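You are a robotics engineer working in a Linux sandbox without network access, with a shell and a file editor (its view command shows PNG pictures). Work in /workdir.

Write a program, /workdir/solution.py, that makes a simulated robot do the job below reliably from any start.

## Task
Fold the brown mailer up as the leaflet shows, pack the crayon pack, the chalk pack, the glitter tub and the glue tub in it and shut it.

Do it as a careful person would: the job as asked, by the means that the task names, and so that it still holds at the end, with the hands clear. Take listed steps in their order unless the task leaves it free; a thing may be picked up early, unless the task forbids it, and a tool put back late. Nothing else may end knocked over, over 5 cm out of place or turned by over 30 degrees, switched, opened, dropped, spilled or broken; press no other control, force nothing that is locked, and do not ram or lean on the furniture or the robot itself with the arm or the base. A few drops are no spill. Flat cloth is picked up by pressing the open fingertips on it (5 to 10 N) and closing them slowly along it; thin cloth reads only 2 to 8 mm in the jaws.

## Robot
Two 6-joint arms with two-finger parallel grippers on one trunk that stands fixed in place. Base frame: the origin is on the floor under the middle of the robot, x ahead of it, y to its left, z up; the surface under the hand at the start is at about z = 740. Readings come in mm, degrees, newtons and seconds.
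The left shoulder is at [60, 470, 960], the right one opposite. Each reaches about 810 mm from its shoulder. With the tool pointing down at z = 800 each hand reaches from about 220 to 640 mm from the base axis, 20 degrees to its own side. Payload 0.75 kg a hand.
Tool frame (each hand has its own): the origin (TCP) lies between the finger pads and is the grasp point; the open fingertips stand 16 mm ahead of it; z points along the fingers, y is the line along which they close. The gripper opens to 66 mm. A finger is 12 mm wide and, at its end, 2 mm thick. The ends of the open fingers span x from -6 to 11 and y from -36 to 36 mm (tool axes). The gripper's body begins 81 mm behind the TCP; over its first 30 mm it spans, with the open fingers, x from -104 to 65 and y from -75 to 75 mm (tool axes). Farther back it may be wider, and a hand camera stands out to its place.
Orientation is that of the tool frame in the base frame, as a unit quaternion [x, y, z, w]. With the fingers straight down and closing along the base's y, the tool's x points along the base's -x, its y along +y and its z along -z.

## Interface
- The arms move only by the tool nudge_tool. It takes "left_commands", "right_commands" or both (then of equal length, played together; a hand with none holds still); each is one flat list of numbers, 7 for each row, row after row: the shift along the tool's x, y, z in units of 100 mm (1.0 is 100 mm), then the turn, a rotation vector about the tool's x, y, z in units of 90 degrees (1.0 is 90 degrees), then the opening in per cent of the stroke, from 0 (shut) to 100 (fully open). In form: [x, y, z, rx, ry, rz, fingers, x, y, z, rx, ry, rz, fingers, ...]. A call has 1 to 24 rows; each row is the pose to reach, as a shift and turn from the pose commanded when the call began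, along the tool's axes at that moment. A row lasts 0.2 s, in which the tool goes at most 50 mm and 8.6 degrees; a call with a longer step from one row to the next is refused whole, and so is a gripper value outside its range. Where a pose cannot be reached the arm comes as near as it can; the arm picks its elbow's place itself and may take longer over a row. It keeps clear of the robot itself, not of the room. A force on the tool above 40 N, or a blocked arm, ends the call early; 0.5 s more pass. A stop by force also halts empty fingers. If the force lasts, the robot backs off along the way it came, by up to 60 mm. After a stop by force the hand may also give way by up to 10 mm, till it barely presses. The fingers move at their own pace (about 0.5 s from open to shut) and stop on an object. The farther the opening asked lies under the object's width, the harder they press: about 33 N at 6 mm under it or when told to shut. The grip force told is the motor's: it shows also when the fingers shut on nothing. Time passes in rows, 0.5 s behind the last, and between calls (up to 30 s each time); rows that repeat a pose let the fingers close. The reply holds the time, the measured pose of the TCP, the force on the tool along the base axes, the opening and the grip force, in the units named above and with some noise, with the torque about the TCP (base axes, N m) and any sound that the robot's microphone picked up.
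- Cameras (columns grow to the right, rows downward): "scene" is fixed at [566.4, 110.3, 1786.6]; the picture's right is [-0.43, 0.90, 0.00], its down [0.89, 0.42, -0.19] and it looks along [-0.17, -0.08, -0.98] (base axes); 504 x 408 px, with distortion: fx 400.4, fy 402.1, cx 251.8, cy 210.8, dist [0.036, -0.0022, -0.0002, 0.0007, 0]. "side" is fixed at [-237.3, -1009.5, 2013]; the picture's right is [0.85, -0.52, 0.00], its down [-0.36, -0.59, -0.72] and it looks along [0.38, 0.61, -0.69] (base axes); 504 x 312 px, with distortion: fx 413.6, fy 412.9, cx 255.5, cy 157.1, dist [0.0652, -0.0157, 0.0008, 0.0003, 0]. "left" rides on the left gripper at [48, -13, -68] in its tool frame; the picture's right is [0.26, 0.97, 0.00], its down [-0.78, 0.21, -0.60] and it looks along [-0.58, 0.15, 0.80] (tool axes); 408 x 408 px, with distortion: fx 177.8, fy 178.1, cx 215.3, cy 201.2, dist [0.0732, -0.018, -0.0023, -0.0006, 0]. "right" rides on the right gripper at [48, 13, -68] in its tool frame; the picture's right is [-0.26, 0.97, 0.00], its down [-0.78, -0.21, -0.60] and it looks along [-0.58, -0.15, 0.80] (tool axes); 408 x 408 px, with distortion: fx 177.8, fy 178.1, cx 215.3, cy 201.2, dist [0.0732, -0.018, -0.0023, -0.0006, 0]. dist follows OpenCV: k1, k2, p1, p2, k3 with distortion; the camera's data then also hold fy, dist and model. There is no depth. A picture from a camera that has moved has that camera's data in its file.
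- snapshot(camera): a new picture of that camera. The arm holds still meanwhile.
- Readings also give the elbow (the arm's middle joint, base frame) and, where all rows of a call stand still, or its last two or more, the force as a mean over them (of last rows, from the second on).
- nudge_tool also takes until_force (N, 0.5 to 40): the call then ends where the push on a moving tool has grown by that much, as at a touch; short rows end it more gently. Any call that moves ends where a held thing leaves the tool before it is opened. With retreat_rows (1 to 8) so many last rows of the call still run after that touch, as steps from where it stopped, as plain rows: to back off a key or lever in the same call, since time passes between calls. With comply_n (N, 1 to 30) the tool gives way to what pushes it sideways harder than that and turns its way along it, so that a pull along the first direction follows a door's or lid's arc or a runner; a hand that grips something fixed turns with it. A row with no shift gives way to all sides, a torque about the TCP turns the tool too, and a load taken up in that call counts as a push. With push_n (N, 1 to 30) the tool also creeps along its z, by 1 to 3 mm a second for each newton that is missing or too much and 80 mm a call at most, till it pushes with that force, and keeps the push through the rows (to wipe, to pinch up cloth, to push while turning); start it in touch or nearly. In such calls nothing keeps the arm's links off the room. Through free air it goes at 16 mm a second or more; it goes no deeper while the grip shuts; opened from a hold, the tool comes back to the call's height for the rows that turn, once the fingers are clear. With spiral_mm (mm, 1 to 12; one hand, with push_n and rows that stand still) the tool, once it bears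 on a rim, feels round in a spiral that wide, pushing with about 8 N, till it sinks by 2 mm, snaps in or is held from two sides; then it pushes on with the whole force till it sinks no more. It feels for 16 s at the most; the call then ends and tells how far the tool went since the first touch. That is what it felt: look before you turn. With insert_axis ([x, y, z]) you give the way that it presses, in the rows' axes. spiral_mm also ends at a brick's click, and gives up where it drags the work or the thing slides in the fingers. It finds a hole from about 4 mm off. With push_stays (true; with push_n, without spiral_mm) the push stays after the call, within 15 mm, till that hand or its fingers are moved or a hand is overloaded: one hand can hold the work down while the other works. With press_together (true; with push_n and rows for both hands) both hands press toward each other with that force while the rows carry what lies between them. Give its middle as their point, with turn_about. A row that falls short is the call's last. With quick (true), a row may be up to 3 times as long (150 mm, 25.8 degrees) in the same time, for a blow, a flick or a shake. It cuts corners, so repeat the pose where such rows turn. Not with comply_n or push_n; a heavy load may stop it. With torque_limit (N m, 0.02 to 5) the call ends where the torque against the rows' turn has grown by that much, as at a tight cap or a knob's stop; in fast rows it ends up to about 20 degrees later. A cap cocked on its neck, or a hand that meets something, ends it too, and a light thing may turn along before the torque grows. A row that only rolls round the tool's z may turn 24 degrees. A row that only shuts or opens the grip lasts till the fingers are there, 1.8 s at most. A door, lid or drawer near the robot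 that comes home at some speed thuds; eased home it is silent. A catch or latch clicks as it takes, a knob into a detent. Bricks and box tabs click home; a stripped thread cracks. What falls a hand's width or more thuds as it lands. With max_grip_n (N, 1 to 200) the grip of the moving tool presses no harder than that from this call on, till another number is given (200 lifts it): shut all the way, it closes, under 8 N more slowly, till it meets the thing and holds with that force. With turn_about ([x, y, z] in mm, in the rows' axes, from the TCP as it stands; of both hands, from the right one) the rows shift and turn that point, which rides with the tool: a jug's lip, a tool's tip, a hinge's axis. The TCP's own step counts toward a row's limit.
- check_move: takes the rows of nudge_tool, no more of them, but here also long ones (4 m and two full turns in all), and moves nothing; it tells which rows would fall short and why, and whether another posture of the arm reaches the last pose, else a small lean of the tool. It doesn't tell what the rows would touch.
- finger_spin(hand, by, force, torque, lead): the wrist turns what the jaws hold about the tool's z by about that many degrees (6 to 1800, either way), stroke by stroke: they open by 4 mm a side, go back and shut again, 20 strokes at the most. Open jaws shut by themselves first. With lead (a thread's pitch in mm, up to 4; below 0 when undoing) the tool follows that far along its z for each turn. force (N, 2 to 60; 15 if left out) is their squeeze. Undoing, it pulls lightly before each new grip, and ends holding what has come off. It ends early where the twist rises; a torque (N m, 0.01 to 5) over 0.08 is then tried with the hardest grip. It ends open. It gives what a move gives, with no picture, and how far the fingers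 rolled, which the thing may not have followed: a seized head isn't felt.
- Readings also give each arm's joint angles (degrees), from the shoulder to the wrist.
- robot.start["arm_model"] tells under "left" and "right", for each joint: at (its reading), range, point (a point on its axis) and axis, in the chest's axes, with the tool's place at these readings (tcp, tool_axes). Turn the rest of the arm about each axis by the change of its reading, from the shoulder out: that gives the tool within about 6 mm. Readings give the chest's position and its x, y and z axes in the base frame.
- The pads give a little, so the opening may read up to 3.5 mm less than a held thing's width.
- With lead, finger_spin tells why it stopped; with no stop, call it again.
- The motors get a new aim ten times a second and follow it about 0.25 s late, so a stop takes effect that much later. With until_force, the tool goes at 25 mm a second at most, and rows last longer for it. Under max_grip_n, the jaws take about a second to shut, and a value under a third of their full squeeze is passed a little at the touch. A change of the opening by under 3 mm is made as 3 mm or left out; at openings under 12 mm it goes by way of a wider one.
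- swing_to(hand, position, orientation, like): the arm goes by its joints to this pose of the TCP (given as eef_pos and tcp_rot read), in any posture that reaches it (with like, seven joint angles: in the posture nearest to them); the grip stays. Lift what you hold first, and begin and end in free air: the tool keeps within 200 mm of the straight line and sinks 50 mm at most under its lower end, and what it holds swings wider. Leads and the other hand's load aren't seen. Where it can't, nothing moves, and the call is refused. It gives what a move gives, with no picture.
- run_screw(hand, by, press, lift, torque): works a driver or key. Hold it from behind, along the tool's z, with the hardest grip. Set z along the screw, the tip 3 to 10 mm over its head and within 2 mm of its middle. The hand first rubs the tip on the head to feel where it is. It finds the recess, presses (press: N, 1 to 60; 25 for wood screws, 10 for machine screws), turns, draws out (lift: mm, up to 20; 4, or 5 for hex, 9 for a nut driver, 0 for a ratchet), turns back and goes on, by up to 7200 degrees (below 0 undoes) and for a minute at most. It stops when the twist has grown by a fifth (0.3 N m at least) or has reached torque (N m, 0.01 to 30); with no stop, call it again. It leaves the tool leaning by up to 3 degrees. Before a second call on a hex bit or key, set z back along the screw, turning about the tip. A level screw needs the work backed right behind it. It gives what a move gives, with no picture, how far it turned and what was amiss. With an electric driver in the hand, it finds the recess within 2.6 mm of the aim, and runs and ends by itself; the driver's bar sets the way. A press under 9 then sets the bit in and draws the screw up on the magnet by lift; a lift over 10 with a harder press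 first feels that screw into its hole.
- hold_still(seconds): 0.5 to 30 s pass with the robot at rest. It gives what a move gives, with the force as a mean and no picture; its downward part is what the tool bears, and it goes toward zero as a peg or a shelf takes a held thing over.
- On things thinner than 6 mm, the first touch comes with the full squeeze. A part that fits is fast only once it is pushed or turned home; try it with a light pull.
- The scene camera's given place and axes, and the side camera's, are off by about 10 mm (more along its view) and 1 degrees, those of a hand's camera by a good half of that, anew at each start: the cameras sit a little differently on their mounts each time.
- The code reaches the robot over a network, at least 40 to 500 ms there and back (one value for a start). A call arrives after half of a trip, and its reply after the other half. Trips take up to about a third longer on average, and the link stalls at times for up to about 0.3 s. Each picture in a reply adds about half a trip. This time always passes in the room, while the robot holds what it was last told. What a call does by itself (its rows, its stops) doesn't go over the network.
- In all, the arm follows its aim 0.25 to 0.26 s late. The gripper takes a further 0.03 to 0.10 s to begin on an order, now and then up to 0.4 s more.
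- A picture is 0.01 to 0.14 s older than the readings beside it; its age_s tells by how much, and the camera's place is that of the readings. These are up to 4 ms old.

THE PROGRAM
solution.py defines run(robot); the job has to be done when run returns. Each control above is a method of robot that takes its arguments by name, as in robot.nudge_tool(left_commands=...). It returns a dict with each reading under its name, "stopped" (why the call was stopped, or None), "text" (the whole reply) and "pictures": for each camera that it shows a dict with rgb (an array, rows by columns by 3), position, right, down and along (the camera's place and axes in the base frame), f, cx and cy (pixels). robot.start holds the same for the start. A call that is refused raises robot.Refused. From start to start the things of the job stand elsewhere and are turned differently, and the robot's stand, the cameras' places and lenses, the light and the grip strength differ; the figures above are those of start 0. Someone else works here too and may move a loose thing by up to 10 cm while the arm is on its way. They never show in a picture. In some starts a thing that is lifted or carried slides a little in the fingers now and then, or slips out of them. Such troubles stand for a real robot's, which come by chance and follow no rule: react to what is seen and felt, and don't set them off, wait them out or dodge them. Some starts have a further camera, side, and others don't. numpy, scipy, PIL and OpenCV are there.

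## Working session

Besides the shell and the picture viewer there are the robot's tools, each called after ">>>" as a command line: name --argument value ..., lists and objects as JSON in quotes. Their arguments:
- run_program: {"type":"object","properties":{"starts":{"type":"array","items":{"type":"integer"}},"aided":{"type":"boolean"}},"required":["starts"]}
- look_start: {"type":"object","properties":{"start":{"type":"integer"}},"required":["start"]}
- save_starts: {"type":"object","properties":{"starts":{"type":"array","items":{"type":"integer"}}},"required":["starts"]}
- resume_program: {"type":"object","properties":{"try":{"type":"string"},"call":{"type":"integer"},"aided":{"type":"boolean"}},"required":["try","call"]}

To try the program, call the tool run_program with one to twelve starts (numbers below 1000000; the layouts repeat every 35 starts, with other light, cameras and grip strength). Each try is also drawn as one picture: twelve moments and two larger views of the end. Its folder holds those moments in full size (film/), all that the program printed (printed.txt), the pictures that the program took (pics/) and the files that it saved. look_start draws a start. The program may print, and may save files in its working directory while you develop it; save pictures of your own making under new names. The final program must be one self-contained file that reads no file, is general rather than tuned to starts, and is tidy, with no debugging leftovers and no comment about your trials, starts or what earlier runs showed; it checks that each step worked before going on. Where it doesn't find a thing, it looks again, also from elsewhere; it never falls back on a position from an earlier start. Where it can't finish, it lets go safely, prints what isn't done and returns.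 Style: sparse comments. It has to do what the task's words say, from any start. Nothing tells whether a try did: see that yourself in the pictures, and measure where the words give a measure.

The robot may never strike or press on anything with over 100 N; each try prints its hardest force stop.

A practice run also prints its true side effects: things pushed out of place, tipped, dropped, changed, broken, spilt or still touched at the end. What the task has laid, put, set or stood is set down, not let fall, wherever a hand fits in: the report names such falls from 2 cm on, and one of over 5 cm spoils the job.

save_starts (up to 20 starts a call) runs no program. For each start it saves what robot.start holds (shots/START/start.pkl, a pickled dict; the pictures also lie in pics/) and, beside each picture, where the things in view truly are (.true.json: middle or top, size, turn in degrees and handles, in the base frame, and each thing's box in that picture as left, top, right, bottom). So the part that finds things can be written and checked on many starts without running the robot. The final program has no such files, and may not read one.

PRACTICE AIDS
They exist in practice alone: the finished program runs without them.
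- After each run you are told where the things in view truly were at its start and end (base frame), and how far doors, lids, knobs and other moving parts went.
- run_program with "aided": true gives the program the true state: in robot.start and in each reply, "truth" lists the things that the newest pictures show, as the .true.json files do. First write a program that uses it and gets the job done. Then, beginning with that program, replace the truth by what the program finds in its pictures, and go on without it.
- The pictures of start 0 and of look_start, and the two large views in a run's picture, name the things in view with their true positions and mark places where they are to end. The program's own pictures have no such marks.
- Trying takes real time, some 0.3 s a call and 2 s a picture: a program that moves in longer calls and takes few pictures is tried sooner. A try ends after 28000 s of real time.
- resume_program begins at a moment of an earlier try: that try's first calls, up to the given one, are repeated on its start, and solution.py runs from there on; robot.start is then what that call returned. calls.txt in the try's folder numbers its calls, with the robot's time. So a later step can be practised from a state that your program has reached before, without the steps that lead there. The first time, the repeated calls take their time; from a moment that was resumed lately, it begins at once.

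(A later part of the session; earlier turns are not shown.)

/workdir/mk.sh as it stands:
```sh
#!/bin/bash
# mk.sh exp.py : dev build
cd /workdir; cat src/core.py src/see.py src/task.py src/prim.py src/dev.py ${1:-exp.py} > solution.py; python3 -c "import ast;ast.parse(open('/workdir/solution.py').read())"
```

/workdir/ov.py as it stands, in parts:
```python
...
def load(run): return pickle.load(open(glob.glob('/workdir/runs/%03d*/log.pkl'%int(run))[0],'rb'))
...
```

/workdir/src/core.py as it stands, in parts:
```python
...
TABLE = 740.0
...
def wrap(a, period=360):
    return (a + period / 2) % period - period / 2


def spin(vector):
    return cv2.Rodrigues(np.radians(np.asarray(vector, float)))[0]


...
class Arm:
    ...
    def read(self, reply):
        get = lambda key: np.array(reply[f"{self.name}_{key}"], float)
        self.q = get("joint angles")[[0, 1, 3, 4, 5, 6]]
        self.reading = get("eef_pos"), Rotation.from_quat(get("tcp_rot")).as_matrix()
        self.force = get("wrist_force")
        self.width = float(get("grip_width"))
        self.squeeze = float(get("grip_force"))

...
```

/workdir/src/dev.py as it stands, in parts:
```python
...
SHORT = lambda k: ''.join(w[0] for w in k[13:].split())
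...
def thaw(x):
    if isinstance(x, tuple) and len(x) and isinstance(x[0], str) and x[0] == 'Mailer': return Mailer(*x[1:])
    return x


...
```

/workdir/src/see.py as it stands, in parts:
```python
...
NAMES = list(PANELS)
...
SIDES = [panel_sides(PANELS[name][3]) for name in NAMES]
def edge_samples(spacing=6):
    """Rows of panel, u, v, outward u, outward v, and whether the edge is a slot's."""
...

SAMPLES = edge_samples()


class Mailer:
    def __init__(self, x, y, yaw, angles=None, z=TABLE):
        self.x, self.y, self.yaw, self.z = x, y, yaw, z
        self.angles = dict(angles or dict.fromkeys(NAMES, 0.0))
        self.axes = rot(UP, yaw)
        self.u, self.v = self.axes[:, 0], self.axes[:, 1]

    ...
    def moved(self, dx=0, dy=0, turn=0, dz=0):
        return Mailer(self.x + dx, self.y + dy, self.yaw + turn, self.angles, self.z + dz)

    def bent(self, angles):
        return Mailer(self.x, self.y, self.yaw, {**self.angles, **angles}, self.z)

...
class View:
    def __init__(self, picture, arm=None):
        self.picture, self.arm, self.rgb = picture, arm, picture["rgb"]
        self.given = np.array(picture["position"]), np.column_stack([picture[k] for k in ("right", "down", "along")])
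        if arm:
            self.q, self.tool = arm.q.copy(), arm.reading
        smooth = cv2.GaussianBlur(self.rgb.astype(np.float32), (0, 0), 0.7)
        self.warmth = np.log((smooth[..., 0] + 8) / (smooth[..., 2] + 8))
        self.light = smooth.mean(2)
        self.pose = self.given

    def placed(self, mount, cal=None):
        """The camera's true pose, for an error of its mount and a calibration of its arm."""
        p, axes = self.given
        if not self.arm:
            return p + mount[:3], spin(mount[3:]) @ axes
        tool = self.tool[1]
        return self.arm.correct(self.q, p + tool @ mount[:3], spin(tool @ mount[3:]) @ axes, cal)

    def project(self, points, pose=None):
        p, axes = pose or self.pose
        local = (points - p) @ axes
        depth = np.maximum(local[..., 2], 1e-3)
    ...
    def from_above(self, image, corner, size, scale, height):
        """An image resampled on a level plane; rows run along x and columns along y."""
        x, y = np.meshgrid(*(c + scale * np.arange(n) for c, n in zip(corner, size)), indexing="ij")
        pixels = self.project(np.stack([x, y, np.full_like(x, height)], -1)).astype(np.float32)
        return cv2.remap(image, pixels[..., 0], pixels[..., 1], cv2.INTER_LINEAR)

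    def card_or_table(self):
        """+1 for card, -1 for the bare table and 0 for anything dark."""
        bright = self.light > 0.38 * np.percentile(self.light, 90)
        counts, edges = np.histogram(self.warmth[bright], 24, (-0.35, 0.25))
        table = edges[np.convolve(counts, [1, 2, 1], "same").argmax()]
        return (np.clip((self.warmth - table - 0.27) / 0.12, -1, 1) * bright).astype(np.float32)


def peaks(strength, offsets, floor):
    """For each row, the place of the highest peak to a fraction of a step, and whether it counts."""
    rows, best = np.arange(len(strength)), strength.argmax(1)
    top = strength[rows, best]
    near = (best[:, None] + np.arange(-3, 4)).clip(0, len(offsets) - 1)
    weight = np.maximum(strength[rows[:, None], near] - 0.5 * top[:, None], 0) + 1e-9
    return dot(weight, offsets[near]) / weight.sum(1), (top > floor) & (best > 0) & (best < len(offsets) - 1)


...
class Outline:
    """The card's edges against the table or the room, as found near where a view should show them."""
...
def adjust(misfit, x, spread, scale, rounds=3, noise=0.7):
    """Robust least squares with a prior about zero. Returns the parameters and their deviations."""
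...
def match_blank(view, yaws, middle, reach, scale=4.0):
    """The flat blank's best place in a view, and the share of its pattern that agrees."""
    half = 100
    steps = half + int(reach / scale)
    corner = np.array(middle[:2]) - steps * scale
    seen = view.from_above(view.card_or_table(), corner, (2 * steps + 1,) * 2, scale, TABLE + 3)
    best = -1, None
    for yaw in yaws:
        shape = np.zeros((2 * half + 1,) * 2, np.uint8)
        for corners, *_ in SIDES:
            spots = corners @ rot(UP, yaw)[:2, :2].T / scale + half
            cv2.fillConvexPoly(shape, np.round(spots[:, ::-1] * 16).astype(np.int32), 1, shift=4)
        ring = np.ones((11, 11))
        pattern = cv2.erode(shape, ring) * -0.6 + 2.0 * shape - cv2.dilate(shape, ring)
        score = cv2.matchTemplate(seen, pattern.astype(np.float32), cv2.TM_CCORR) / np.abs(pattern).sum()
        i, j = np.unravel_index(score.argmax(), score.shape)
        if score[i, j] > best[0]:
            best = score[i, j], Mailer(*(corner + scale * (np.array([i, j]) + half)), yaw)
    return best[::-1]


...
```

```bash
cd /workdir
for f in 031 053 064 067; do echo "--- $f"; cat old/exp_$f.py; done; for r in 061 073 076; do echo "--- run $r"; sed -n '/^def experiment/,$p' runs/${r}_start27/solution.py; done
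```

```text
--- 031
class Section:
    """The upright plane across a crease. Angles rise from the table outside the crease and go on over it."""

    def __init__(self, box, u, v, out, flip=None):
        self.origin, self.out = box(u, v, HALF_THICK), box.axes @ [*out, 0]
        self.flip = flip or (1 if np.cross(self.out, UP) @ (self.origin - [60, 470, 0]) < 0 else -1)

    def way(self, angle):
        return self.out * cos(angle) + UP * sin(angle)

    def at(self, *links):
        return self.origin + sum(length * self.way(angle) for length, angle in zip(links[::2], links[1::2]))

    def hand(self, point, angle, width=0, finger=0, load=NO_LOAD):
        """The hand pointing back along an angle, with its inner (+1) or outer (-1) fingertip at a point."""
        axes = tool_axes(-self.way(angle), self.way(angle + 90) * self.flip)
        return (*put(fingertip(finger * self.flip, width), point, axes), width, load)


def prise(job, A, where, length, grip, press, tilt, gap=2.5):
    s = Section(job.box, *where)
    inside = 66 - gap - length
    hand = lambda d, w, t, width, load=NO_LOAD: s.hand(s.at(-d, 0, w, 90), 88.2 + t, width, 1, load)
    job.travel({A: hand(inside, 80, 0, 66)[:2]}, TABLE + 110, OPEN)
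    print(job.refit([job.look(A)], spread=(6, 6, 2), reaches=(14, 8, 5, 3))[::2])
    s = Section(job.box, *where)
    job.move({A: [hand(inside, 7, 0, 66)]}, step=12, hold=2, free=True); job.settle(A)
    job.move({A: [hand(inside, 1.5, 0, 66), hand(inside, 1.5, 0, 66, -press * UP)]}, step=3, hold=1)
    job.grip(A, 46, rows=6, max_grip_n=grip)
    w = A.width
    inside = -(A.tip(s.flip) - s.origin) @ s.out
    show(job, A, 'closed %.1f' % inside, s.flip)
    job.move({A: [(*hand(inside, 1.5, t, w)[:2], 46, -press * UP) for t in np.linspace(0, tilt, 8)[1:]]}, step=4, turn=4, hold=0); show(job, A, 'tilt', s.flip)
    truth(job, A.name)
    job.move({A: [(*hand(inside, 1.5, tilt - 8, w)[:2], w, NO_LOAD), hand(inside, 4.5, 20, 66), hand(inside, 8, 5, 66), hand(inside, 50, 0, 66)]}, step=8, turn=6, hold=1, max_grip_n=200)


def scoop(job, A, where, angle, length):
    s = Section(job.box, *where)
    depth = length * sin(angle) - 3.5
    low = lambda d, w: s.hand(s.at(length * cos(angle) - d, 0, w, 90), 44, 30, -1)
    job.travel({A: low(-10, 10)[:2]}, TABLE + 90, 30); job.settle(A)
    job.move({A: [low(-6, 0.5), low(depth, 0.5)]}, step=6, hold=1); show(job, A, 'under', -s.flip)
    r = length - 1.4 * depth - 2
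    job.move({A: [(*s.hand(s.at(r, angle + 8), 44, 12)[:2], 12), s.hand(s.at(r, 40), 44, 0)]}, step=3, hold=3, max_grip_n=200); show(job, A, 'gripped')
    return s, r


def front(job, L):
    where = (45, -61.5, (0, -1))
    s, r = scoop(job, L, where, job.box.angles['front'], 62.5); truth(job, 'left', tag='r %.0f' % r)
    swing = lambda r, a0, a1, press=4: [s.hand(s.at(r, a), a + 3, 0, 0, -press * UP) for a in np.linspace(a0, a1, 8)]
    job.move({L: swing(r, 42, 78)}, hold=0); truth(job, 'left')
    job.move({L: swing(r, 75, 42, 0) + [s.hand(s.at(r, 40), 44, 18), s.hand(s.at(r, 40), 44, 18), s.hand(s.at(24, 40), 44, 18), s.hand(s.at(24, 40), 44, 0)]}, step=6, hold=3); show(job, L, 'regrip'); truth(job, 'left')
    job.move({L: swing(24, 42, 90, 5)}, hold=0); show(job, L); truth(job, 'left')
    job.move({L: swing(24, 90, 135, 7)}, hold=1); show(job, L); truth(job, 'left')
    job.move({L: swing(24, 135, 75, 0) + [s.hand(s.at(24, 72), 75, 24), s.hand(s.at(28, 72), 75, 24), s.hand(s.at(85, 72), 80, 30)]}, step=10, hold=1)


def experiment(job, tag):
    L, R = job.arms
    job.anchor(L)
    sync(job)
    prise(job, L, (0, -61.5, (0, -1)), 51.5, 10, 22, 40, gap=5)
    sync(job, 'left', 'scene', tag='set'); ckpt(job, 'front prised')
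    front(job, L)
    sync(job, 'left', 'scene', tag='set'); ckpt(job, 'front up')
    prise(job, L, (0, 244.3, (0, 1)), 54.4, 9, 20, 46)
    sync(job, 'left', 'scene', tag='set'); ckpt(job, 'tuck prised')
--- 053
def experiment(job, tag):
    L, R = job.arms
    job.anchor(L)
    if tag == 'front up':
        sync(job, 'left', 'scene')
        s = Section(job.box, 45, -61.5, (0, -1))
        fork(job, L, s, job.box.angles['front'], 26)
        way = swing(s, 26, 75, 140, 7)
        for _ in range(4):
            way += swing(s, 26, 140, 140, 7) + swing(s, 26, 133, 100, 3) + swing(s, 26, 107, 140, 7)
        job.move({L: way + way[-1:] * 3 + swing(s, 26, 133, 84, 0)}, hold=0); unfork(job, L, 65, 36)
        sync(job, 'left', 'scene', tag='worked')
        prise(job, L, (0, 244.3, (0, 1)), 54.4, 14, 46)
        sync(job, 'left', 'scene', tag='set')
        s = Section(job.box, 0, 244.3, (0, 1)); job.flip = s.flip
        r = scoop(job, L, s, job.box.angles['tuck'], 54.4)
        job.move({L: swing(s, r, 42, 80, 3)}, hold=1); job.box = job.box.bent({'tuck': 80})
        haul(job, L, 328, 240, -88, lift=5)
        s = Section(job.box, 0, 244.3, (0, 1), job.flip)
        job.move({L: swing(s, r, 84, 125, 5) + swing(s, r, 118, 80, 0)}, hold=0); unfork(job, L, 40, 40)
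        sync(job, 'left', 'scene', tag='let go'); ckpt(job, 'at S1')
    if tag in ('front up', 'at S1'):
        prise(job, L, (-173.1, 0, (-1, 0)), 59.2, 11, 42, flip=-1)
        sync(job, 'left', 'scene', tag='prised')
        s = Section(job.box, 0, 244.3, (0, 1), job.flip)
        fork(job, L, s, 80, 36, top=44, width=50)
        job.anchor(R); pin(job, R, 1, 150, -8)
        up, over, back = lid_way(job.box, 36, job.flip)
        job.move({L: up}, step=25, hold=0); unpin(job, R)
        job.move({L: over + over[-1:] * 3 + back}, step=28, hold=0)
        unfork(job, L, 45); job.park(R, height=0)
        sync(job, 'left', 'scene', tag='set'); ckpt(job, 'back up')
        tow(job, L, 385, 215, 85)
        sync(job, 'left', 'scene', tag='turned'); ckpt(job, 'turned')
    pin(job, R, -1, 150, 0)
    prise(job, L, (173.1, 0, (1, 0)), 59.2, 11, 42, flip=-1)
    sync(job, 'left', 'scene', tag='prised'); ckpt(job, 'B prised')
--- 064
def experiment(job, tag):
    L, R = job.arms
    job.anchor(L)
    steps = ['at S1', 'back up', 'B ears', 'raised', 'held']
    todo = lambda name: steps.index(tag) < steps.index(name)
    if todo('back up'):
        prise(job, L, (-173.1, 0, (-1, 0)), 59.2, 11, 42, flip=-1)
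        sync(job, 'left', 'scene', tag='prised')
        s = Section(job.box, 0, 244.3, (0, 1), job.flip)
        fork(job, L, s, 84, 36, top=42, width=56)
        job.anchor(R); pin(job, R, 1, 150, -8)
        up, over, back = lid_way(job.box, 36, job.flip)
        job.move({L: up}, step=25, hold=0); unpin(job, R)
        job.move({L: over + over[-1:] * 3 + back}, step=28, hold=0)
        unfork(job, L, 45); job.park(R, height=0)
        sync(job, 'left', 'scene', tag='set'); ckpt(job, 'back up')
    if todo('B ears'):
        tow(job, L, 385, 215, 85); sync(job, 'left', 'scene', tag='turned')
        pin(job, R, -1, 150, 0)
        prise(job, L, (173.1, -10, (1, 0)), 59.2, 11, 42, flip=-1)
        sync(job, 'left', 'scene', tag='prised')
        for end in (-1, 1):
            fold_ear(job, L, 1, end)
        sync(job, 'left', 'scene', tag='ears'); ckpt(job, 'B ears')
    if todo('raised'):
        s3 = Section(job.box, 173.1, 0, (1, 0), -1); s1 = Section(job.box, 103.3, 0, (1, 0), -1)
        r = scoop(job, L, s3, job.box.angles['inner', 1], 59.2)
        into, turn, up, ease = strip_way(s1, r)
        job.move({L: into}, step=8, hold=2, free=True); job.settle(L); job.grip(L, 0)
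        for part in ([into[-1][:2]], turn, up[:4], up[4:8], up[8:]):
            job.move({L: part}, step=14, hold=0); show(job, L); truth(job, 'left', 'scene')
        job.move({L: ease}, step=14, hold=0); unfork(job, L, 75, 30)
        sync(job, 'left', 'scene', tag='raised'); ckpt(job, 'raised')
    if todo('held'):
        job.box = job.box.bent({('outer', 1): 49})
        hold_front(job, L)
        unpin(job, R); job.anchor(R); sync(job, 'right', 'scene', tag='free')
        prop(job, R, -1, force=18); unfork(job, L, 60, 44)
        sync(job, 'right', 'left', 'scene', tag='held'); ckpt(job, 'held')
    s = Section(job.box, 103.3, -43, (1, 0), -1); print(job.box.angles['outer', 1])
    rise, stand, back, shut = corner_way(s, 1)
    job.go(L, rise[0], 0)
    for part in (rise[1:], stand, back, shut[:5], shut[5:8], shut[8:]):
        job.move({L: part}, step=8, hold=2, max_grip_n=15); show(job, L, '%.0f' % L.squeeze, s.flip); truth(job, 'left', 'right', 'scene')
    ckpt(job, 'pinched')
    job.grip(L, 0, max_grip_n=200); show(job, L, '%.0f' % L.squeeze); truth(job, 'left', 'scene')
    unfork(job, L, 70, 40)
    sync(job, 'left', 'scene', tag='set'); ckpt(job, 'rolled')
--- 067
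def experiment(job, tag):
    L, R = job.arms
    sync(job, 'scene'); job.box = job.box.moved(-2, -2, -0.3)
    s = Section(job.box, 103.3, -27, (1, 0), -1)
    def hand(a, reach, down):
        tip = s.at(63, 90, 6.8, 180, reach, 270 - a, 1.5, 180 - a)
        width = (s.at(1.5, 0) - tip) @ s.out
        return s.hand(tip, 97, width, 1, s.push(down, 2))
    for part in ([hand(40, 48, 3), hand(38, 54, 4), hand(30, 55, 5)], [hand(24, 56, 5), hand(18, 56, 4)], [hand(12, 56, 0)], [hand(7, 56, 0)], [hand(2.5, 56, 0)]):
        job.move({L: part}, step=4, hold=2, max_grip_n=200); show(job, L, '%.0f %.1f' % (L.squeeze, L.opening), s.flip); truth(job, 'left', 'right')
    ckpt(job, 'pinched')
    job.grip(L, 0); show(job, L, '%.0f' % L.squeeze, s.flip); truth(job, 'left', 'right')
    for w in (14, 18):
        job.grip(L, w); show(job, L, '%.0f' % L.squeeze, s.flip); truth(job, 'left', 'right')
    unfork(job, L, 90, 30)
    sync(job, 'left', 'right', 'scene', tag='set'); ckpt(job, 'rolled')
--- run 061
def experiment(job, tag):
    L, R = job.arms
    job.anchor(L)
    steps = ['at S1', 'back up', 'B ears', 'raised', 'held']
    todo = lambda name: steps.index(tag) < steps.index(name)
    if todo('back up'):
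        prise(job, L, (-173.1, 0, (-1, 0)), 59.2, 11, 42, flip=-1)
        sync(job, 'left', 'scene', tag='prised')
        s = Section(job.box, 0, 244.3, (0, 1), job.flip)
        fork(job, L, s, 84, 36, top=42, width=56)
        job.anchor(R); pin(job, R, 1, 150, -8)
        up, over, back = lid_way(job.box, 36, job.flip)
        job.move({L: up}, step=25, hold=0); unpin(job, R)
        job.move({L: over + over[-1:] * 3 + back}, step=28, hold=0)
        unfork(job, L, 45); job.park(R, height=0)
        sync(job, 'left', 'scene', tag='set'); ckpt(job, 'back up')
    if todo('B ears'):
        tow(job, L, 385, 215, 85); sync(job, 'left', 'scene', tag='turned')
        pin(job, R, -1, 150, 0)
        prise(job, L, (173.1, -10, (1, 0)), 59.2, 11, 42, flip=-1)
        sync(job, 'left', 'scene', tag='prised')
        for end in (-1, 1):
            fold_ear(job, L, 1, end)
        sync(job, 'left', 'scene', tag='ears'); ckpt(job, 'B ears')
    if todo('raised'):
        s3 = Section(job.box, 173.1, 0, (1, 0), -1); s1 = Section(job.box, 103.3, 0, (1, 0), -1)
        r = scoop(job, L, s3, job.box.angles['inner', 1], 59.2)
        into, turn, up, ease = strip_way(s1, r)
        job.move({L: into}, step=8, hold=2, free=True); job.settle(L); job.grip(L, 0)
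        job.move({L: turn + up + ease}, step=14, hold=0); unfork(job, L, 75, 30)
        sync(job, 'left', 'scene', tag='raised'); ckpt(job, 'raised')
    if todo('held'):
        hold_front(job, L)
        unpin(job, R); job.anchor(R); sync(job, 'right', 'scene', tag='free')
        prop(job, R, -1, force=18); unfork(job, L, 60, 44)
        sync(job, 'right', 'left', 'scene', tag='held'); ckpt(job, 'held')
    s = Section(job.box, 103.3, -43, (1, 0), -1)
    rise, stand, back, shut = corner_way(s, 1)
    job.go(L, rise[0], 0)
    for part in (rise[1:] + stand, back, shut[:5], shut[5:8], shut[8:]):
        job.move({L: part}, step=8, hold=2, max_grip_n=15); show(job, L, '%.0f' % L.squeeze, s.flip); truth(job, 'left', 'right', 'scene')
    ckpt(job, 'pinched')
    job.grip(L, 0, max_grip_n=200); show(job, L, '%.0f' % L.squeeze); truth(job, 'left', 'scene')
    unfork(job, L, 70, 40)
    sync(job, 'left', 'scene', tag='set'); ckpt(job, 'rolled')
--- run 073
def experiment(job, tag):
    L, R = job.arms
    job.anchor(L)
    steps = ['at S3', 'A ears', 'A raised', 'A seated']
    todo = lambda name: steps.index(tag) < steps.index(name)
    if todo('A ears'):
        job.aside(L); saddle(job, R, 1)
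        lean_lid(job, L); sync(job, 'left', 'scene', tag='leant')
        squeeze(job, L, ('front ear', -1), -61.5 - 44, (32, 40))
        sync(job, 'left', 'scene', tag='front ear')
        squeeze(job, L, ('back ear', -1), 61.5 + 45, (20, 26, 32))
        sync(job, 'left', 'scene', tag='ears'); ckpt(job, 'A ears')
    if todo('A raised'):
        raise_side(job, L, -1, -22)
        sync(job, 'left', 'scene', tag='raised'); ckpt(job, 'A raised')
    roll_side(job, L, -1, 2)
    sync(job, 'left', 'scene', tag='rolled')
    seat(job, L, -1)
    sync(job, 'left', 'scene', tag='seated'); ckpt(job, 'A seated')
--- run 076
def experiment(job, tag):
    L, R = job.arms
    job.anchor(L)
    job.box = job.box.bent({'lid': -29}); sync(job, 'scene'); job.box = job.box.moved(-2, -2, -0.3)
    s = Section(job.box, -99.5, -16, (-1, 0), -1)
    job.go(L, s.hand(s.at(85, 90), 92, 40), 40)
    job.move({L: [s.hand(s.at(24, 90), 85, 40)]}, step=20, hold=2, free=True); job.settle(L, 1.5)
    at = lambda a, opening, down=0: (*s.hand(s.at(24, 90), a, 9)[:2], opening, s.push(down))
    for _ in range(2):
        job.move({L: [at(85, 14)]}, hold=1)
        job.grip(L, 0, rows=5, max_grip_n=200); fine(job, 'shut')
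        for a in (92, 98):
            job.move({L: [at(a, 0, 6)]}, turn=3, hold=2); fine(job, a)
        job.move({L: [at(98, 14)]}, hold=2); fine(job, 'open')
    unfork(job, L, 80, 36); fine(job, 'out')
    seat(job, L, -1); fine(job, 'seat')
    ckpt(job, 'A seated')
```

```bash
cd /workdir; for r in 064 067 068 073 076; do echo "--- $r"; cut -c1-150 runs/${r}_start27/printed.txt | sed 's/rwt=9. //; s/low=90 //' | head -34; done | head -120
```

```text
--- 064
resumed held gap 0.5
30.4
267 1 l tip [ 89.4 -44.1 104. ] err [ 0.7 -1.1 -0.6] f [  3.2 -10.2  -9.9] w 64.1
270  row=73 rwt=43 rfe=83 riw=18 rbe=86 low=2 liw=16 lwt=1 lfe=-1 lbe=11 | [381.0, 213.0, 745.0] 84.0 2
271 7 l tip [ 89.1 -63.   54. ] err [-0.7  0.5 -0.5] f [ 6.7 -4.  -4.8] w 28.1
274  row=90 rwt=42 rfe=90 riw=18 rbe=90 low=1 liw=16 lwt=1 lfe=-1 lbe=10 | [381.0, 213.0, 744.0] 84.0 1
275 1 l tip [ 69.4 -40.4 103.8] err [-4.4  2.3  0.6] f [  5.1 -10.1  -7.7] w 65.0
278  row=90 rwt=42 rfe=90 riw=18 rbe=90 low=2 liw=16 lwt=1 lfe=-1 lbe=10 | [385.0, 212.0, 746.0] 83.0 2
279 5 l tip [ 71.5 -41.2  67.5] err [-4.3  1.7  2.2] f [ 6.  -1.1  0. ] w 35.3
282  row=90 rwt=72 rfe=90 riw=34 rbe=90 low=2 liw=16 lwt=1 lfe=-1 lbe=9 | [385.0, 212.0, 746.0] 83.0 2
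283 4 l tip [ 75.2 -41.5  54.8] err [-3.7  1.6  1.8] f [ 4.5 -0.1 -0.2] w 27.7
286  row=90 rwt=88 rfe=90 riw=41 rbe=90 low=2 liw=16 lwt=1 lfe=-1 lbe=8 | [385.0, 212.0, 745.0] 83.0 2
287 17 l tip [ 88.8 -41.6  43.4] err [-2.4  1.2  1.9] f [5.1 8.4 6.6] w 20.3
290  row=90 rfe=90 riw=71 rbe=90 liw=16 lwt=1 lfe=-1 lbe=6 | [386.0, 212.0, 741.0] 83.0 0
CKPT pinched call 291 t 554
292 31 l tip [ 98.2 -42.   47.2] err [-2.4  1.   2. ] f [6.3 7.3 8.2] w 20.0
294  row=91 rwt=89 rfe=93 riw=74 rbe=93 liw=16 lwt=1 lfe=-1 lbe=6 | [386.0, 212.0, 741.0] 83.0 0
297 set rwt=52 rfe=79 riw=41 rlw=1 liw=16 lwt=1 lfe=-1 lbe=7 | [386.0, 212.0, 741.0] 83.0 0
CKPT rolled call 298 t 559
--- 067
resumed astride gap 0.6
277  row=90 rfe=90 riw=52 rbe=90 fw=84 liw=16 lwt=1 lbe=6 | [385.0, 210.0, 741.0] 83.0 0
278 1 37.1 l tip [ 62.8 -27.8  21.2] err [-4.7 -0.7  3.4] f [-1.  -3.4  5.2] w 37.1
280  row=89 rfe=89 riw=56 rbe=89 fw=85 liw=16 lwt=1 lbe=4 | [386.0, 199.0, 741.0] 83.0 0
281 8 27.0 l tip [ 70.8 -27.9  16.9] err [-7.3 -0.7  5. ] f [0.6 1.1 6.4] w 26.1
283  row=90 rfe=90 riw=66 rbe=90 fw=86 liw=16 lwt=1 lbe=3 | [385.0, 198.0, 741.0] 83.0 0
284 9 21.4 l tip [ 74.  -28.8  17.2] err [-8.5 -1.6  7.2] f [-4.1 -7.7  0.1] w 22.9
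286  row=90 rwt=85 rfe=90 riw=80 rbe=90 liw=16 lwt=1 lfe=-1 lbe=3 | [386.0, 197.0, 741.0] 83.0 0
STOP 287 stopped in row 3 (left hand): the held thing left the tool; the commanded pose is now the measured one
287 8 16.6 l tip [ 80.3 -30.2  17.8] err [-8.5 -2.9  8.6] f [-0.  -0.6  0.6] w 14.9
289  row=90 rwt=71 rfe=90 riw=103 rbe=90 liw=16 lwt=1 lfe=-1 lbe=3 | [386.0, 196.0, 741.0] 83.0 0
STOP 290 stopped in row 3 (left hand): the held thing left the tool; the commanded pose is now the measured one
290 0 12.2 l tip [ 84.  -29.9  17.9] err [-8.4 -2.7  9.3] f [-1.3 -3.8 -0.5] w 12.1
292  row=90 rwt=75 rfe=90 riw=104 rbe=90 liw=16 lwt=1 lfe=-1 lbe=3 | [387.0, 196.0, 741.0] 83.0 0
CKPT pinched call 293 t 562
294 33 l tip [ 85.5 -30.1  17.9] err [-8.5 -2.8  9.1] f [-3.1 -6.4  4.3] w 8.8
296  row=90 rwt=75 rfe=90 riw=105 rbe=90 liw=16 lwt=1 lfe=-1 lbe=3 | [387.0, 196.0, 741.0] 83.0 0
297 0 l tip [ 82.9 -30.   17.6] err [-8.5 -2.7  9.1] f [-0.5 -3.1  0.7] w 13.9
299  row=90 rwt=77 rfe=90 riw=102 rbe=90 liw=16 lwt=1 lfe=-1 lbe=3 | [387.0, 196.0, 741.0] 83.0 0
300 0 l tip [ 81.  -30.   17.4] err [-8.5 -2.7  9.1] f [-0.9 -0.7 -0.5] w 17.8
302  row=90 rwt=77 rfe=90 riw=102 rbe=90 liw=16 lwt=1 lfe=-1 lbe=3 | [387.0, 196.0, 741.0] 83.0 0
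306 set row=90 rwt=77 rfe=90 riw=102 rlw=1 liw=16 lwt=1 lfe=-1 lbe=3 | [387.0, 196.0, 741.0] 83.0 0
CKPT rolled call 307 t 573
--- 068
resumed rolled gap 0.2
309  row=90 rwt=77 rfe=90 riw=102 rlw=1 liw=16 lwt=1 lfe=-1 lbe=3 | [387.0, 196.0, 741.0] 83.0 0
  TXT 313 heard: click, click
313 8 l tip [95.8 -4.9 65.3] err [-1.2  0.1 -0.7] f [ 0.2 -0.1 14.1] w 65.7
315  row=90 rwt=84 rfe=90 riw=95 rbe=90 rlw=1 liw=16 lwt=1 lbe=3 | [383.0, 193.0, 741.0] 85.0 0
316 16 l tip [95.8 -4.7 65. ] err [-1.2  0.3 -1. ] f [-2.  -4.7 19.3] w 65.3
318  row=90 rfe=90 riw=89 rbe=90 rlw=1 liw=16 lwt=1 lbe=3 | [382.0, 193.0, 742.0] 86.0 0
319 24 l tip [96.3 -4.5 64.5] err [-0.7  0.5 -1.5] f [-1.9 -5.2 28.3] w 65.3
321  row=90 rfe=90 riw=88 rbe=90 rlw=1 liw=16 lwt=1 lbe=3 | [381.0, 193.0, 742.0] 86.0 0
STOP 322 stopped in row 14 (left hand): the force on the tool passed its limit at 40 N (the readings are from after the
Traceback (most recent call last):
  File "solution.py", line 1241, in run
    experiment(job, tag)
    ~~~~~~~~~~^^^^^^^^^^
  File "solution.py", line 1253, in experiment
    job.move({L: [at(66), at(66, f)]}, step=3, hold=2); show(job, L, '%d' % f); truth(job, 'left', 'right')
    ~~~~~~~~^^^^^^^^^^^^^^^^^^^^^^^^^^^^^^^^^^^^^^^^^^
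  File "solution.py", line 1233, in logged_move
    if not ok: raise Failed('force stop')
               ^^^^^^^^^^^^^^^^^^^^^^^^^^
<run_path>.Failed: force stop

--- 073
resumed at S3 gap 0.6
345 saddle (27, 45) r tip [ 65.  -24.9  66.8] err [-0.   0.4  2.4] f [-6.5  2.5 19. ] w 66.1
lean 15.0 [-1, 0]
349 leant row=90 rfe=90 riw=85 rbe=90 fw=89 bw=86 l=-29 tf=10 | [398.0, 148.0, 741.0] -88.0 0
squeeze ('front ear', -1) 7 (40, -1, 0, 0)
353  row=90 rfe=90 riw=85 rbe=90 fw=89 liw=16 lwt=1 lfe=120 | [398.0, 148.0, 741.0] -88.0 0
354  l tip [-73.8 -59.3  45.4] err [ 0.2  0.1 -0.2] f [0.5 5.2 1. ] w 6.3
355  row=90 rfe=90 riw=85 rbe=90 fw=89 lwt=1 lfe=172 lbe=3 | [398.0, 148.0, 741.0] -88.0 0
358 front ear row=90 rfe=90 riw=85 rbe=90 fw=89 liw=16 lwt=1 lfe=94 | [398.0, 148.0, 741.0] -88.0 0
squeeze ('back ear', -1) -2 (26, -1, 10, 0)
362  row=90 rfe=90 riw=85 rbe=90 fw=89 lfe=94 lbe=122 | [398.0, 148.0, 741.0] -88.0 0
363  l tip [-75.4  63.3  46. ] err [-0.6  2.  -0.6] f [-3.2 -2.2  5. ] w 8.6
364  row=90 rfe=90 riw=85 rbe=90 fw=89 bw=89 lbe=172 llw=10 | [399.0, 147.0, 741.0] -88.0 0
367 ears row=90 rfe=90 riw=85 rbe=90 fw=89 liw=16 lwt=1 lbe=96 llw=1 | [399.0, 147.0, 741.0] -88.0 0
CKPT A ears call 368 t 703
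382 raised row=90 rfe=90 riw=85 rbe=90 fw=89 liw=15 lwt=38 lfe=94 | [396.0, 148.0, 741.0] -87.0 0
CKPT A raised call 383 t 735
roll room 31.874902672302916 41.62221700411612 28.775147261031144
386 0 l tip [-75.1 -31.1 101. ] err [-0.2 -1.1 -1.9] f [-2.8  2.4 -8.2] w 64.1
388  row=90 rfe=90 riw=85 rbe=90 low=87 liw=18 lwt=38 lfe=94 lbe=96 | [396.0, 148.0, 741.0] -87.0 0
389 0 l tip [-75.5 -31.   56.2] err [ 0.9 -0.9 -1. ] f [-5.7 -6.   3.9] w 29.9
391  row=90 rfe=90 riw=85 rbe=90 liw=31 lwt=83 lfe=95 lbe=96 | [396.0, 147.0, 741.0] -87.0 0
STOP 392 stopped in row 21 (left hand): the held thing left the tool; the commanded pose is now the measured one
393 0 l tip [-89.4 -13.9  12.3] err [3.4 0.2 2.4] f [ 6.9  8.5 -5.9] w 12.4
395  row=90 rfe=90 riw=85 rbe=90 liw=109 lwt=69 lfe=90 lbe=90 | [398.0, 143.0, 741.0] -88.0 0
398 rolled row=90 rfe=90 riw=85 rbe=90 fw=89 liw=109 lwt=69 lfe=90 | [398.0, 143.0, 741.0] -88.0 0
402 seat l tip [-98.4 -29.7  67. ] err [-1.3  0.3  1. ] f [ 1.7  3.1 28.3] w 0.0
405 seated row=90 rfe=90 riw=85 rbe=90 fw=89 liw=109 lwt=70 lfe=90 | [399.0, 143.0, 741.0] -88.0 0
CKPT A seated call 406 t 772
--- 076
resumed A seated gap 0.6
408  row=90 rfe=90 riw=85 fw=89 bw=89 liw=109 lwt=70 | [399.0, 143.0, 741.0] -88.0 0
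shut [89.8, 76.4, 103.8] sum 270.0 w 8.8 33.3
  TXT 417 heard: click, click
92 [90.4, 80.9, 99.5] sum 270.8 w 8.5 32.8
98 [90.4, 82.2, 98.2] sum 270.8 w 9.4 32.5
open [89.6, 81.7, 97.6] sum 268.9 w 14.6 0.3
shut [89.7, 82.2, 98.1] sum 270.0 w 8.8 33.2
92 [90.4, 83.3, 97.1] sum 270.8 w 8.5 32.8
98 [90.4, 84.6, 95.9] sum 270.9 w 9.5 32.7
open [89.6, 83.8, 95.5] sum 268.9 w 13.5 0.1
out [89.6, 83.8, 95.5] sum 268.9 w 35.5 0.1
438 seat l tip [-96.5 -28.4  64.9] err [ 0.5  1.5 -1.1] f [-0.5  0.  17.6] w 0.0
seat [89.6, 89.5, 89.8] sum 268.9 w 0.0 25.9
CKPT A seated call 441 t 818
```

```bash
cd /workdir; cp -r src old/src_088; python3 - <<'E'
import pickle,glob,json
import numpy as np
n=0
for f in sorted(glob.glob('runs/*/log.pkl')):
    try: L=pickle.load(open(f,'rb'))
    except Exception as e: continue
    if isinstance(L,list) and L and isinstance(L[0],dict) and 'box' in L[0]: print(f[5:8],len(L),end='; ')
print()
t=json.load(open(glob.glob('shots/14/pics/*scene.true.json')[0]))
for x in (t if isinstance(t,list) else t['things']): 
    if 'mailer ' not in x['name']: print(x)
for s in range(35):
    t=json.load(open(glob.glob('shots/%d/pics/*scene.true.json'%s)[0]))
    T={x['name']:x for x in (t if isinstance(t,list) else t['things'])}
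    o=[]
    for k in ('crayon pack','chalk pack','glitter tub','glue tub'):
        if k in T:
            c=T[k]['centre']; o.append('(%d,%d) %d R%d L%d'%(c[0],c[1],T[k]['yaw'],np.hypot(c[0]-60,c[1]+470),np.hypot(c[0]-60,c[1]-470)))
        else: o.append('-')
    if s%3==2 or s in (14,17,26,33): print(s,' | '.join(o))
E
```

```text
024 14; 025 16; 026 14; 027 17; 028 7; 029 18; 030 8; 031 16; 032 7; 033 5; 034 45; 035 13; 036 12; 037 10; 038 10; 039 17; 040 17; 042 24; 043 25; 044 18; 045 8; 046 4; 047 22; 048 10; 049 9; 050 26; 051 17; 052 11; 053 22; 054 29; 055 17; 056 17; 057 23; 058 31; 059 11; 060 4; 061 38; 062 12; 063 24; 064 22; 065 16; 066 22; 067 20; 068 7; 069 7; 071 7; 072 9; 073 22; 074 6; 075 13; 076 11; 077 19; 078 19; 079 19; 080 29; 081 25; 082 20; 083 23; 084 26; 086 8; 087 20; 088 20; 
{'name': 'brown mailer', 'centre': [325.0, 285.0, 741.0], 'size': [206.0, 123.0, 3.0], 'yaw': -119.0, 'tilt': 0, 'foot_top_z': [740.0, 743.0], 'box': [127, 195, 227, 290]}
{'name': 'crayon pack', 'centre': [460.0, -45.0, 753.0], 'size': [44.0, 82.0, 18.0], 'yaw': -99.0, 'tilt': 0, 'foot_top_z': [744.0, 762.0], 'box': [311, 201, 330, 231]}
{'name': 'chalk pack', 'centre': [443.0, -123.0, 753.0], 'size': [44.0, 82.0, 18.0], 'yaw': -104.0, 'tilt': 0, 'foot_top_z': [744.0, 762.0], 'box': [342, 224, 365, 248]}
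{'name': 'glitter tub', 'centre': [362.0, -24.0, 756.0], 'size': [38.0, 38.0, 25.0], 'yaw': -102.0, 'tilt': 0, 'foot_top_z': [744.0, 769.0], 'box': [302, 242, 320, 260]}
{'name': 'glue tub', 'centre': [346.0, -102.0, 756.0], 'size': [38.0, 38.0, 25.0], 'yaw': -102.0, 'tilt': 0, 'foot_top_z': [744.0, 769.0], 'box': [335, 256, 353, 275]}
{'name': 'goods tray', 'centre': [411.0, -75.0, 746.0], 'size': [180.0, 220.0, 13.0], 'yaw': -102.0, 'tilt': 0, 'foot_top_z': [740.0, 753.0], 'box': [284, 189, 375, 295]}
2 (402,-199) -74 R436 L751 | (420,-277) -79 R408 L829 | (305,-221) -77 R349 L733 | (322,-299) -77 R312 L812
5 (529,-164) -90 R559 L788 | (525,-244) -95 R517 L852 | (429,-159) -93 R482 L729 | (425,-239) -93 R431 L797
8 (361,-271) 80 R360 L799 | (380,-193) 75 R423 L736 | (458,-294) 77 R435 L861 | (477,-216) 77 R488 L802
11 (378,-137) -13 R460 L685 | (455,-159) -18 R502 L742 | (350,-233) -16 R374 L760 | (427,-255) -16 R425 L812
14 (460,-45) -99 R583 L652 | (443,-123) -104 R516 L705 | (362,-24) -102 R538 L578 | (346,-102) -102 R466 L639
17 (401,-5) -14 R576 L584 | (478,-29) -19 R607 L650 | (372,-101) -17 R483 L650 | (448,-124) -17 R519 L709
20 (523,-283) 175 R499 L883 | (444,-272) 170 R432 L835 | (536,-184) 172 R555 L808 | (457,-173) 172 R495 L755
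23 (458,-178) -173 R493 L760 | (378,-184) -178 R427 L727 | (450,-78) -176 R552 L672 | (371,-84) -176 R495 L635
26 (300,-57) 15 R477 L579 | (378,-41) 10 R534 L601 | (320,-155) 12 R408 L676 | (398,-139) 12 R473 L696
29 (325,-331) 83 R299 L843 | (339,-253) 78 R353 L774 | (424,-349) 80 R383 L896 | (438,-270) 80 R427 L830
32 (545,-101) -86 R609 L749 | (546,-181) -91 R565 L812 | (445,-103) -89 R531 L690 | (446,-183) -89 R481 L758
33 (412,-12) 10 R577 L596 | (491,-2) 5 R636 L639 | (424,-111) 7 R511 L685 | (504,-101) 7 R577 L723
```

```bash
cd /workdir; python3 - <<'E'
s=open('src/see.py').read()
# rings for silhouettes
s=s.replace('''SAMPLES = edge_samples()
''','''SAMPLES = edge_samples()
RINGS = [np.vstack([c + np.outer(np.arange(0, n, 20), a) for c, a, _, n in zip(*sides)]) for sides in SIDES]
''')
a=s.index("    def card_or_table(self):"); b=s.index("def peaks(")
s=s[:a]+'''    def silhouette(self, mailer):
        """The mailer's shape in this view, at half the picture's size."""
        mask = np.zeros(self.card.shape, np.uint8)
        for axes, origin, ring in zip(*mailer.frames(), RINGS):
            cv2.fillPoly(mask, [np.round(self.project(origin + ring @ axes.T[:2]) * 4 - 2).astype(np.int32)], 1, shift=3)
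        return mask

    def agreement(self, mailer):
        """The share of card and bare table, in and around the mailer's shape, that is where it should be."""
        mask = self.silhouette(mailer)
        around = cv2.dilate(mask, np.ones((9, 9))) - cv2.dilate(mask, np.ones((3, 3)))
        signed = self.card * (cv2.erode(mask, np.ones((3, 3))) - around.astype(np.float32))
        return signed[signed > 0].sum() / (np.abs(signed).sum() + 5)


'''+s[b:]
s=s.replace('''    def __init__(self, picture, arm=None):
        self.picture''','''    def __init__(self, picture, arm=None, white=None):
        self.picture''')
s=s.replace('''        self.pose = self.given

''','''        self.pose = self.given
        self.white = white or self.table_colour()
        warm = np.clip((self.warmth - self.white[0] - 0.27) / 0.12, -1, 1)
        self.card_or_table = (warm * (self.light > np.where(warm > 0, 0.1, 0.6) * self.white[1])).astype(np.float32)
        self.card = cv2.resize(self.card_or_table, None, fx=0.5, fy=0.5, interpolation=cv2.INTER_AREA)

    def table_colour(self):
        bright = self.light > 0.6 * np.percentile(self.light, 90)
        counts, edges = np.histogram(self.warmth[bright], 24, (-0.35, 0.25))
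        warmth = edges[np.convolve(counts, [1, 2, 1], "same").argmax()]
        return warmth, np.median(self.light[bright & (np.abs(self.warmth - warmth) < 0.05)])

''')
s=s.replace("view.card_or_table()","view.card_or_table")
s+='''

def search_place(view, mailer):
    """The mailer's place in the view from above, wherever it has been moved nearby."""
    scale, half, steps = 4.0, 100, 140
    middle = mailer(0, 0)[:2]
    seen = view.from_above(view.card_or_table, middle - steps * scale, (2 * steps + 1,) * 2, scale, TABLE)
    best = -np.inf, mailer
    for turn in range(-48, 49, 4):
        mask = cv2.resize(view.silhouette(mailer.moved(turn=turn)), None, fx=2, fy=2).astype(np.float32)
        shape = view.from_above(mask, middle - half * scale, (2 * half + 1,) * 2, scale, TABLE)
        score = cv2.matchTemplate(seen, shape, cv2.TM_CCORR)
        i, j = np.unravel_index(score.argmax(), score.shape)
        if score[i, j] - abs(turn) / 4 > best[0]:
            best = score[i, j] - abs(turn) / 4, mailer.moved((i + half - steps) * scale, (j + half - steps) * scale, turn)
    return best[1]


def match_shape(views, mailer, hinges):
    """Move and bend the model till it covers the most card and the least table; hinges maps creases to their ranges."""
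    score = lambda m: sum((v.card * v.silhouette(m)).sum() * (1 if v.arm else 8) for v in views)
    best = score(mailer)
    for step in (8, 3):
        for name, (low, high) in hinges.items():
            angles = np.arange(low, high + 1, 7) if step == 8 else mailer.angles[name] + np.array([-3, 3])
            now = mailer.angles[name]
            value, angle = max((score(mailer.bent({name: a})) - abs(a - now) / 2, a) for a in angles)
            if value > best + 10:
                mailer = mailer.bent({name: angle})
                best = score(mailer)
        for _ in range(6):
            moves = [mailer.moved(*(s * step * d)) for d in np.diag([1, 1, 0.4]) for s in (1, -1)]
            values = [score(m) for m in moves]
            if max(values) < best + 10:
                break
            best, mailer = max(values), moves[np.argmax(values)]
    return mailer


def match_edges(views, mailer, hinges):
    """Fit the model to its outline. What the first view's arm is off by there goes into the model."""
    n, poses = 4 + len(hinges), [view.pose for view in views]
    model = lambda x: mailer.moved(*x[:4]).bent({name: mailer.angles[name] + d for name, d in zip(hinges, x[4:])})
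    spread = [8, 8, 3, 1.5 if views[0].arm else 0.1] + [10] * len(hinges)
    for view in views:
        spread += [0.1 if view is views[0] else 2.5] * 3 + ([0.5, 0.5, 0.3] if view.arm else [0.1] * 3)
    centres = [eye + 100 * axes[:, 2] if view.arm else mailer(0, 0) for view, (eye, axes) in zip(views, poses)]

    def placed(i, x):
        shift, turn = x[n + 6 * i:][:3], spin(x[n + 6 * i:][3:6])
        return centres[i] + shift + turn @ (poses[i][0] - centres[i]), turn @ poses[i][1]

    def misfit(x):
        frames = model(x).frames()
        return np.concatenate([outline.misfit(frames, placed(i, x)) for i, outline in enumerate(outlines)])

    x = np.zeros(len(spread))
    for reach in (10, 6, 3):
        for i, view in enumerate(views):
            view.pose = placed(i, x)
        outlines = [Outline(view, model(x), reach if view.arm else min(reach, 4)) for view in views]
        x, deviation = adjust(misfit, x, np.array(spread), reach / 4)
    for view, pose in zip(views, poses):
        view.pose = pose
    return model(x), dict(zip(hinges, deviation[4:]))
'''
open('src/see.py','w').write(s)
E
./mk.sh; cat > tmp/v1.py <<'E'
import sys,time
exec(open('geo.py').read())
FULL={}
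for k in NAMES[1:]:
    side, n = ('', k) if isinstance(k, str) else ('right ' if k[1] > 0 else 'left ', k[0])
    FULL[k]='brown mailer ' + side + {'front': 'front wall', 'back': 'back wall', 'tuck': 'tuck flap', 'outer': 'outer wall', 'top': 'wall top', 'inner': 'inner wall', 'wing': 'lid wing'}.get(n, n)
SH=lambda k:SHORT(FULL[k])
def groups(run):
    LG=pickle.load(open(glob.glob('runs/%s*/log.pkl'%run)[0],'rb')); g=[]
    for e in LG:
        if g and e['n']!=g[-1]['n']+1: yield g; g=[]
        g.append(e)
    if g: yield g
WH={}
for e in pickle.load(open('runs/030_start27/log.pkl','rb'))+pickle.load(open('runs/058_start27/log.pkl','rb')):
    WH.setdefault(e['cam'],[]).append(View(e['picture']).white)
WH={k:tuple(np.median(v,0)) for k,v in WH.items()}
def mkview(e):
    v=View(e['picture'],None,WH[e['cam']]); v.pose=e['pose']; v.arm=e['cam']!='scene'; return v
def true_box(g):
    T=g[-1]['truth']
    if 'brown mailer' not in T: return None,None
    t=T['brown mailer']; ang=dict(thaw(g[-1]['box']).angles); seen=[]
    for k,f in FULL.items():
        if f in T: ang[k]=T[f]['now']; seen.append(k)
    ang['floor']=0
    return Mailer(t['centre'][0],t['centre'][1],t['yaw'],ang),t['tilt']
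if __name__=='__main__':
  print(WH)
  rng=np.random.default_rng(0)
  for run in sys.argv[1:]:
    for g in groups(run):
        if len(g)<2 or g[-1]['cam']!='scene': continue
        tb,tilt=true_box(g)
        if tb is None: continue
        views=[mkview(e) for e in g]
        hinges={k:(-40,140) for k in NAMES[1:] if 4<abs(tb.angles[k]) and not 84<tb.angles[k]<92 and k[0] not in ('top',)}
        m=tb.moved(*rng.normal(size=3)*[8,8,2]).bent({k:tb.angles[k]+rng.normal()*12 for k in hinges})
        t0=time.time(); m=match_shape(views,m,hinges); t1=time.time(); m,dev=match_edges(views,m,hinges)
        print(run,g[-1]['n'],'t%d'%tilt,'d %.1f %.1f %.1f z%.1f'%(m.x-tb.x,m.y-tb.y,wrap(m.yaw-tb.yaw),m.z-TABLE),' '.join('%.2f'%v.agreement(m) for v in views),'|',' '.join('%s %d%+d~%.0f'%(SH(k),tb.angles[k],m.angles[k]-tb.angles[k],dev[k]) for k in hinges),'%.1f/%.1fs'%(t1-t0,time.time()-t1))
E
python3 tmp/v1.py 031 053 061 073 2>&1 | cut -c1-190
```

```text
{'scene': (np.float32(-0.025), np.float32(147.66716)), 'left': (np.float32(-0.05), np.float32(196.84665)), 'right': (np.float32(-0.025), np.float32(199.3807))}
031 77 t0 d 2.8 2.2 0.4 z0.8 1.00 1.00 | fw 16-1~1 0.1/0.1s
031 96 t0 d 3.0 1.8 0.0 z-0.1 1.00 1.00 | fw 71+0~1 0.1/0.1s
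031 110 t0 d 0.3 4.8 0.2 z-0.1 1.00 0.99 | fw 71+13~2 0.1/0.1s
053 100 t0 d 2.2 -0.6 0.0 z-0.5 1.00 1.00 | fw 71+0~1 0.2/0.1s
053 110 t0 d 1.0 -3.2 0.2 z3.1 1.00 1.00 | fw 80+2~2 0.1/0.1s
053 123 t0 d 1.3 3.0 0.2 z1.2 1.00 1.00 | fw 80+1~1 tf 20+0~1 0.2/0.1s
053 136 t0 d 2.2 1.3 0.2 z0.7 1.00 1.00 | fw 80+0~0 tf 61+0~1 0.2/0.1s
053 149 t0 d 1.2 4.2 0.3 z-0.8 1.00 1.00 | fw 79+0~0 tf 61-1~1 liw 16+0~1 0.3/0.1s
053 166 t0 d 1.4 0.4 0.0 z0.3 0.91 0.98 | fw 79+0~0 bw 67+2~1 l 5-17~2 tf 15+21~10 liw 16+6~9 0.5/0.2s
053 176 t0 d 3.1 3.0 0.6 z1.6 1.00 1.00 | fw 80+0~0 bw 64+1~1 l 5-8~1 tf 15+23~2 liw 16-22~4 0.4/0.1s
053 195 t0 d 2.2 3.9 0.3 z-0.6 1.00 1.00 | fw 80+1~1 bw 64+0~1 l 5+1~1 tf 15-1~1 riw 16-1~1 liw 16-5~10 0.5/0.1s
061 152 t0 d 1.2 3.7 0.5 z-0.4 1.00 1.00 | fw 79+0~0 tf 61-91~1 liw 16-1~1 0.3/0.1s
061 171 t0 d 2.9 1.7 0.2 z0.4 1.00 1.00 | fw 79+0~0 bw 73+0~1 l 7+0~1 tf 10+0~1 liw 16+72~2 0.4/0.1s
061 181 t0 d 1.4 1.5 0.3 z1.0 1.00 1.00 | fw 80+0~0 bw 69+0~1 l 6+0~1 tf 10+0~1 liw 16+0~4 0.4/0.1s
061 199 t0 d 1.3 4.3 0.3 z-0.4 1.00 1.00 | fw 80+0~1 bw 69+2~1 l 6-6~1 tf 10+17~2 riw 16-1~1 liw 16+18~10 0.5/0.1s
061 208 t0 d 2.6 1.9 0.4 z1.5 1.00 1.00 | fw 80-8~1 bw 69-4~1 l 6+0~1 tf 10-2~1 riw 16+0~1 rfe 68-3~3 rbe 66-1~3 liw 16+0~1 0.7/0.2s
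061 226 t0 d -1.0 5.5 -0.1 z-1.4 0.99 1.00 | fw 80-6~1 bw 69-6~1 l 6+2~1 tf 10-2~1 riw 13+43~1 rfe 68-1~3 rbe 66+1~3 liw 16+62~10 0.8/0.2s
061 235 t0 d 2.3 2.3 0.1 z-0.4 0.98 1.00 | bw 65+0~1 l 6-7~1 tf 10+19~2 riw 13+0~1 rfe 72+9~10 rbe 66+9~4 liw 16-25~3 0.6/0.1s
061 246 t0 d 0.8 0.4 0.2 z0.6 0.99 1.00 1.00 | fw 80+0~0 l 6+0~0 tf 10-4~1 riw 13+6~1 rfe 68-11~5 rbe 66+9~10 liw 16+0~1 lbe 6+6~1 1.0/0.2s
061 254 t0 d 2.0 15.1 0.5 z0.1 1.00 0.98 1.00 | fw 80-1~0 l 6-3~0 tf 10-2~1 row 70+9~0 riw -10+5~9 rfe 114-2~6 rbe 66+2~1 liw 16-47~9 lbe 8-17~9 1.1/0.2s
061 258 t0 d -0.4 4.4 0.8 z-1.0 1.00 0.99 0.99 | fw 80-1~0 l 6-1~0 tf 10+0~1 row 81-11~0 riw -14+10~1 rfe 120-92~8 rbe 116+2~10 liw 16+1~1 lbe 7+0~1 1.4/0.3s
061 262 t0 d -0.7 4.3 0.7 z-0.6 1.00 0.99 1.00 | fw 80+4~0 l 6+0~0 tf 10-1~1 riw -4+93~0 rfe 133-4~9 liw 16+0~1 lbe 6+18~1 1.3/0.3s
061 266 t0 d 2.4 -23.0 1.2 z2.9 0.97 0.94 0.97 | fw 80+12~1 l 6+127~3 tf 10+7~10 rfe 132-3~10 liw 16+9~10 lbe 6-12~7 1.1/0.3s
061 270 t0 d 0.2 0.6 0.5 z1.7 0.98 0.97 0.99 | l 6+131~1 tf 10-49~8 riw 8-2~10 rfe 134-60~1 rbe 94+6~10 liw 16+0~8 lbe 6+47~5 1.2/0.3s
061 274 t0 d 1.4 0.7 0.4 z1.0 0.98 0.99 | l 6+133~1 tf 10+13~10 riw 8-2~10 rfe 127-59~1 liw 16+9~6 lbe 6-15~10 0.6/0.2s
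073 349 t0 d 3.5 4.3 0.7 z0.6 1.00 0.99 | l -28+0~0 tf 10+0~1 liw 16-4~6 0.4/0.2s
073 358 t0 d -0.1 5.8 -0.0 z0.8 1.00 1.00 | l -28+1~0 tf 10+0~1 liw 16-19~1 lfe 94-92~1 0.5/0.2s
073 367 t0 d 1.8 1.0 0.0 z-0.1 0.99 1.00 | l -28+10~0 tf 10+0~0 liw 16-8~4 lfe 94-2~6 lbe 95-5~7 0.6/0.2s
073 382 t0 d 2.6 4.6 0.2 z-0.2 1.00 1.00 | l -28+8~0 tf 10-2~1 low 46-8~0 liw 15+0~1 lfe 94+23~9 lbe 95+12~10 0.7/0.2s
073 398 t0 d 1.2 3.5 0.3 z-1.0 1.00 1.00 | l -28+8~0 tf 10-4~1 liw 109+24~1 lbe 95-13~0 0.5/0.2s
073 405 t0 d 3.3 2.0 0.6 z-0.5 1.00 1.00 | l -28+3~0 tf 10+0~1 liw 108+8~0 0.4/0.1s
```

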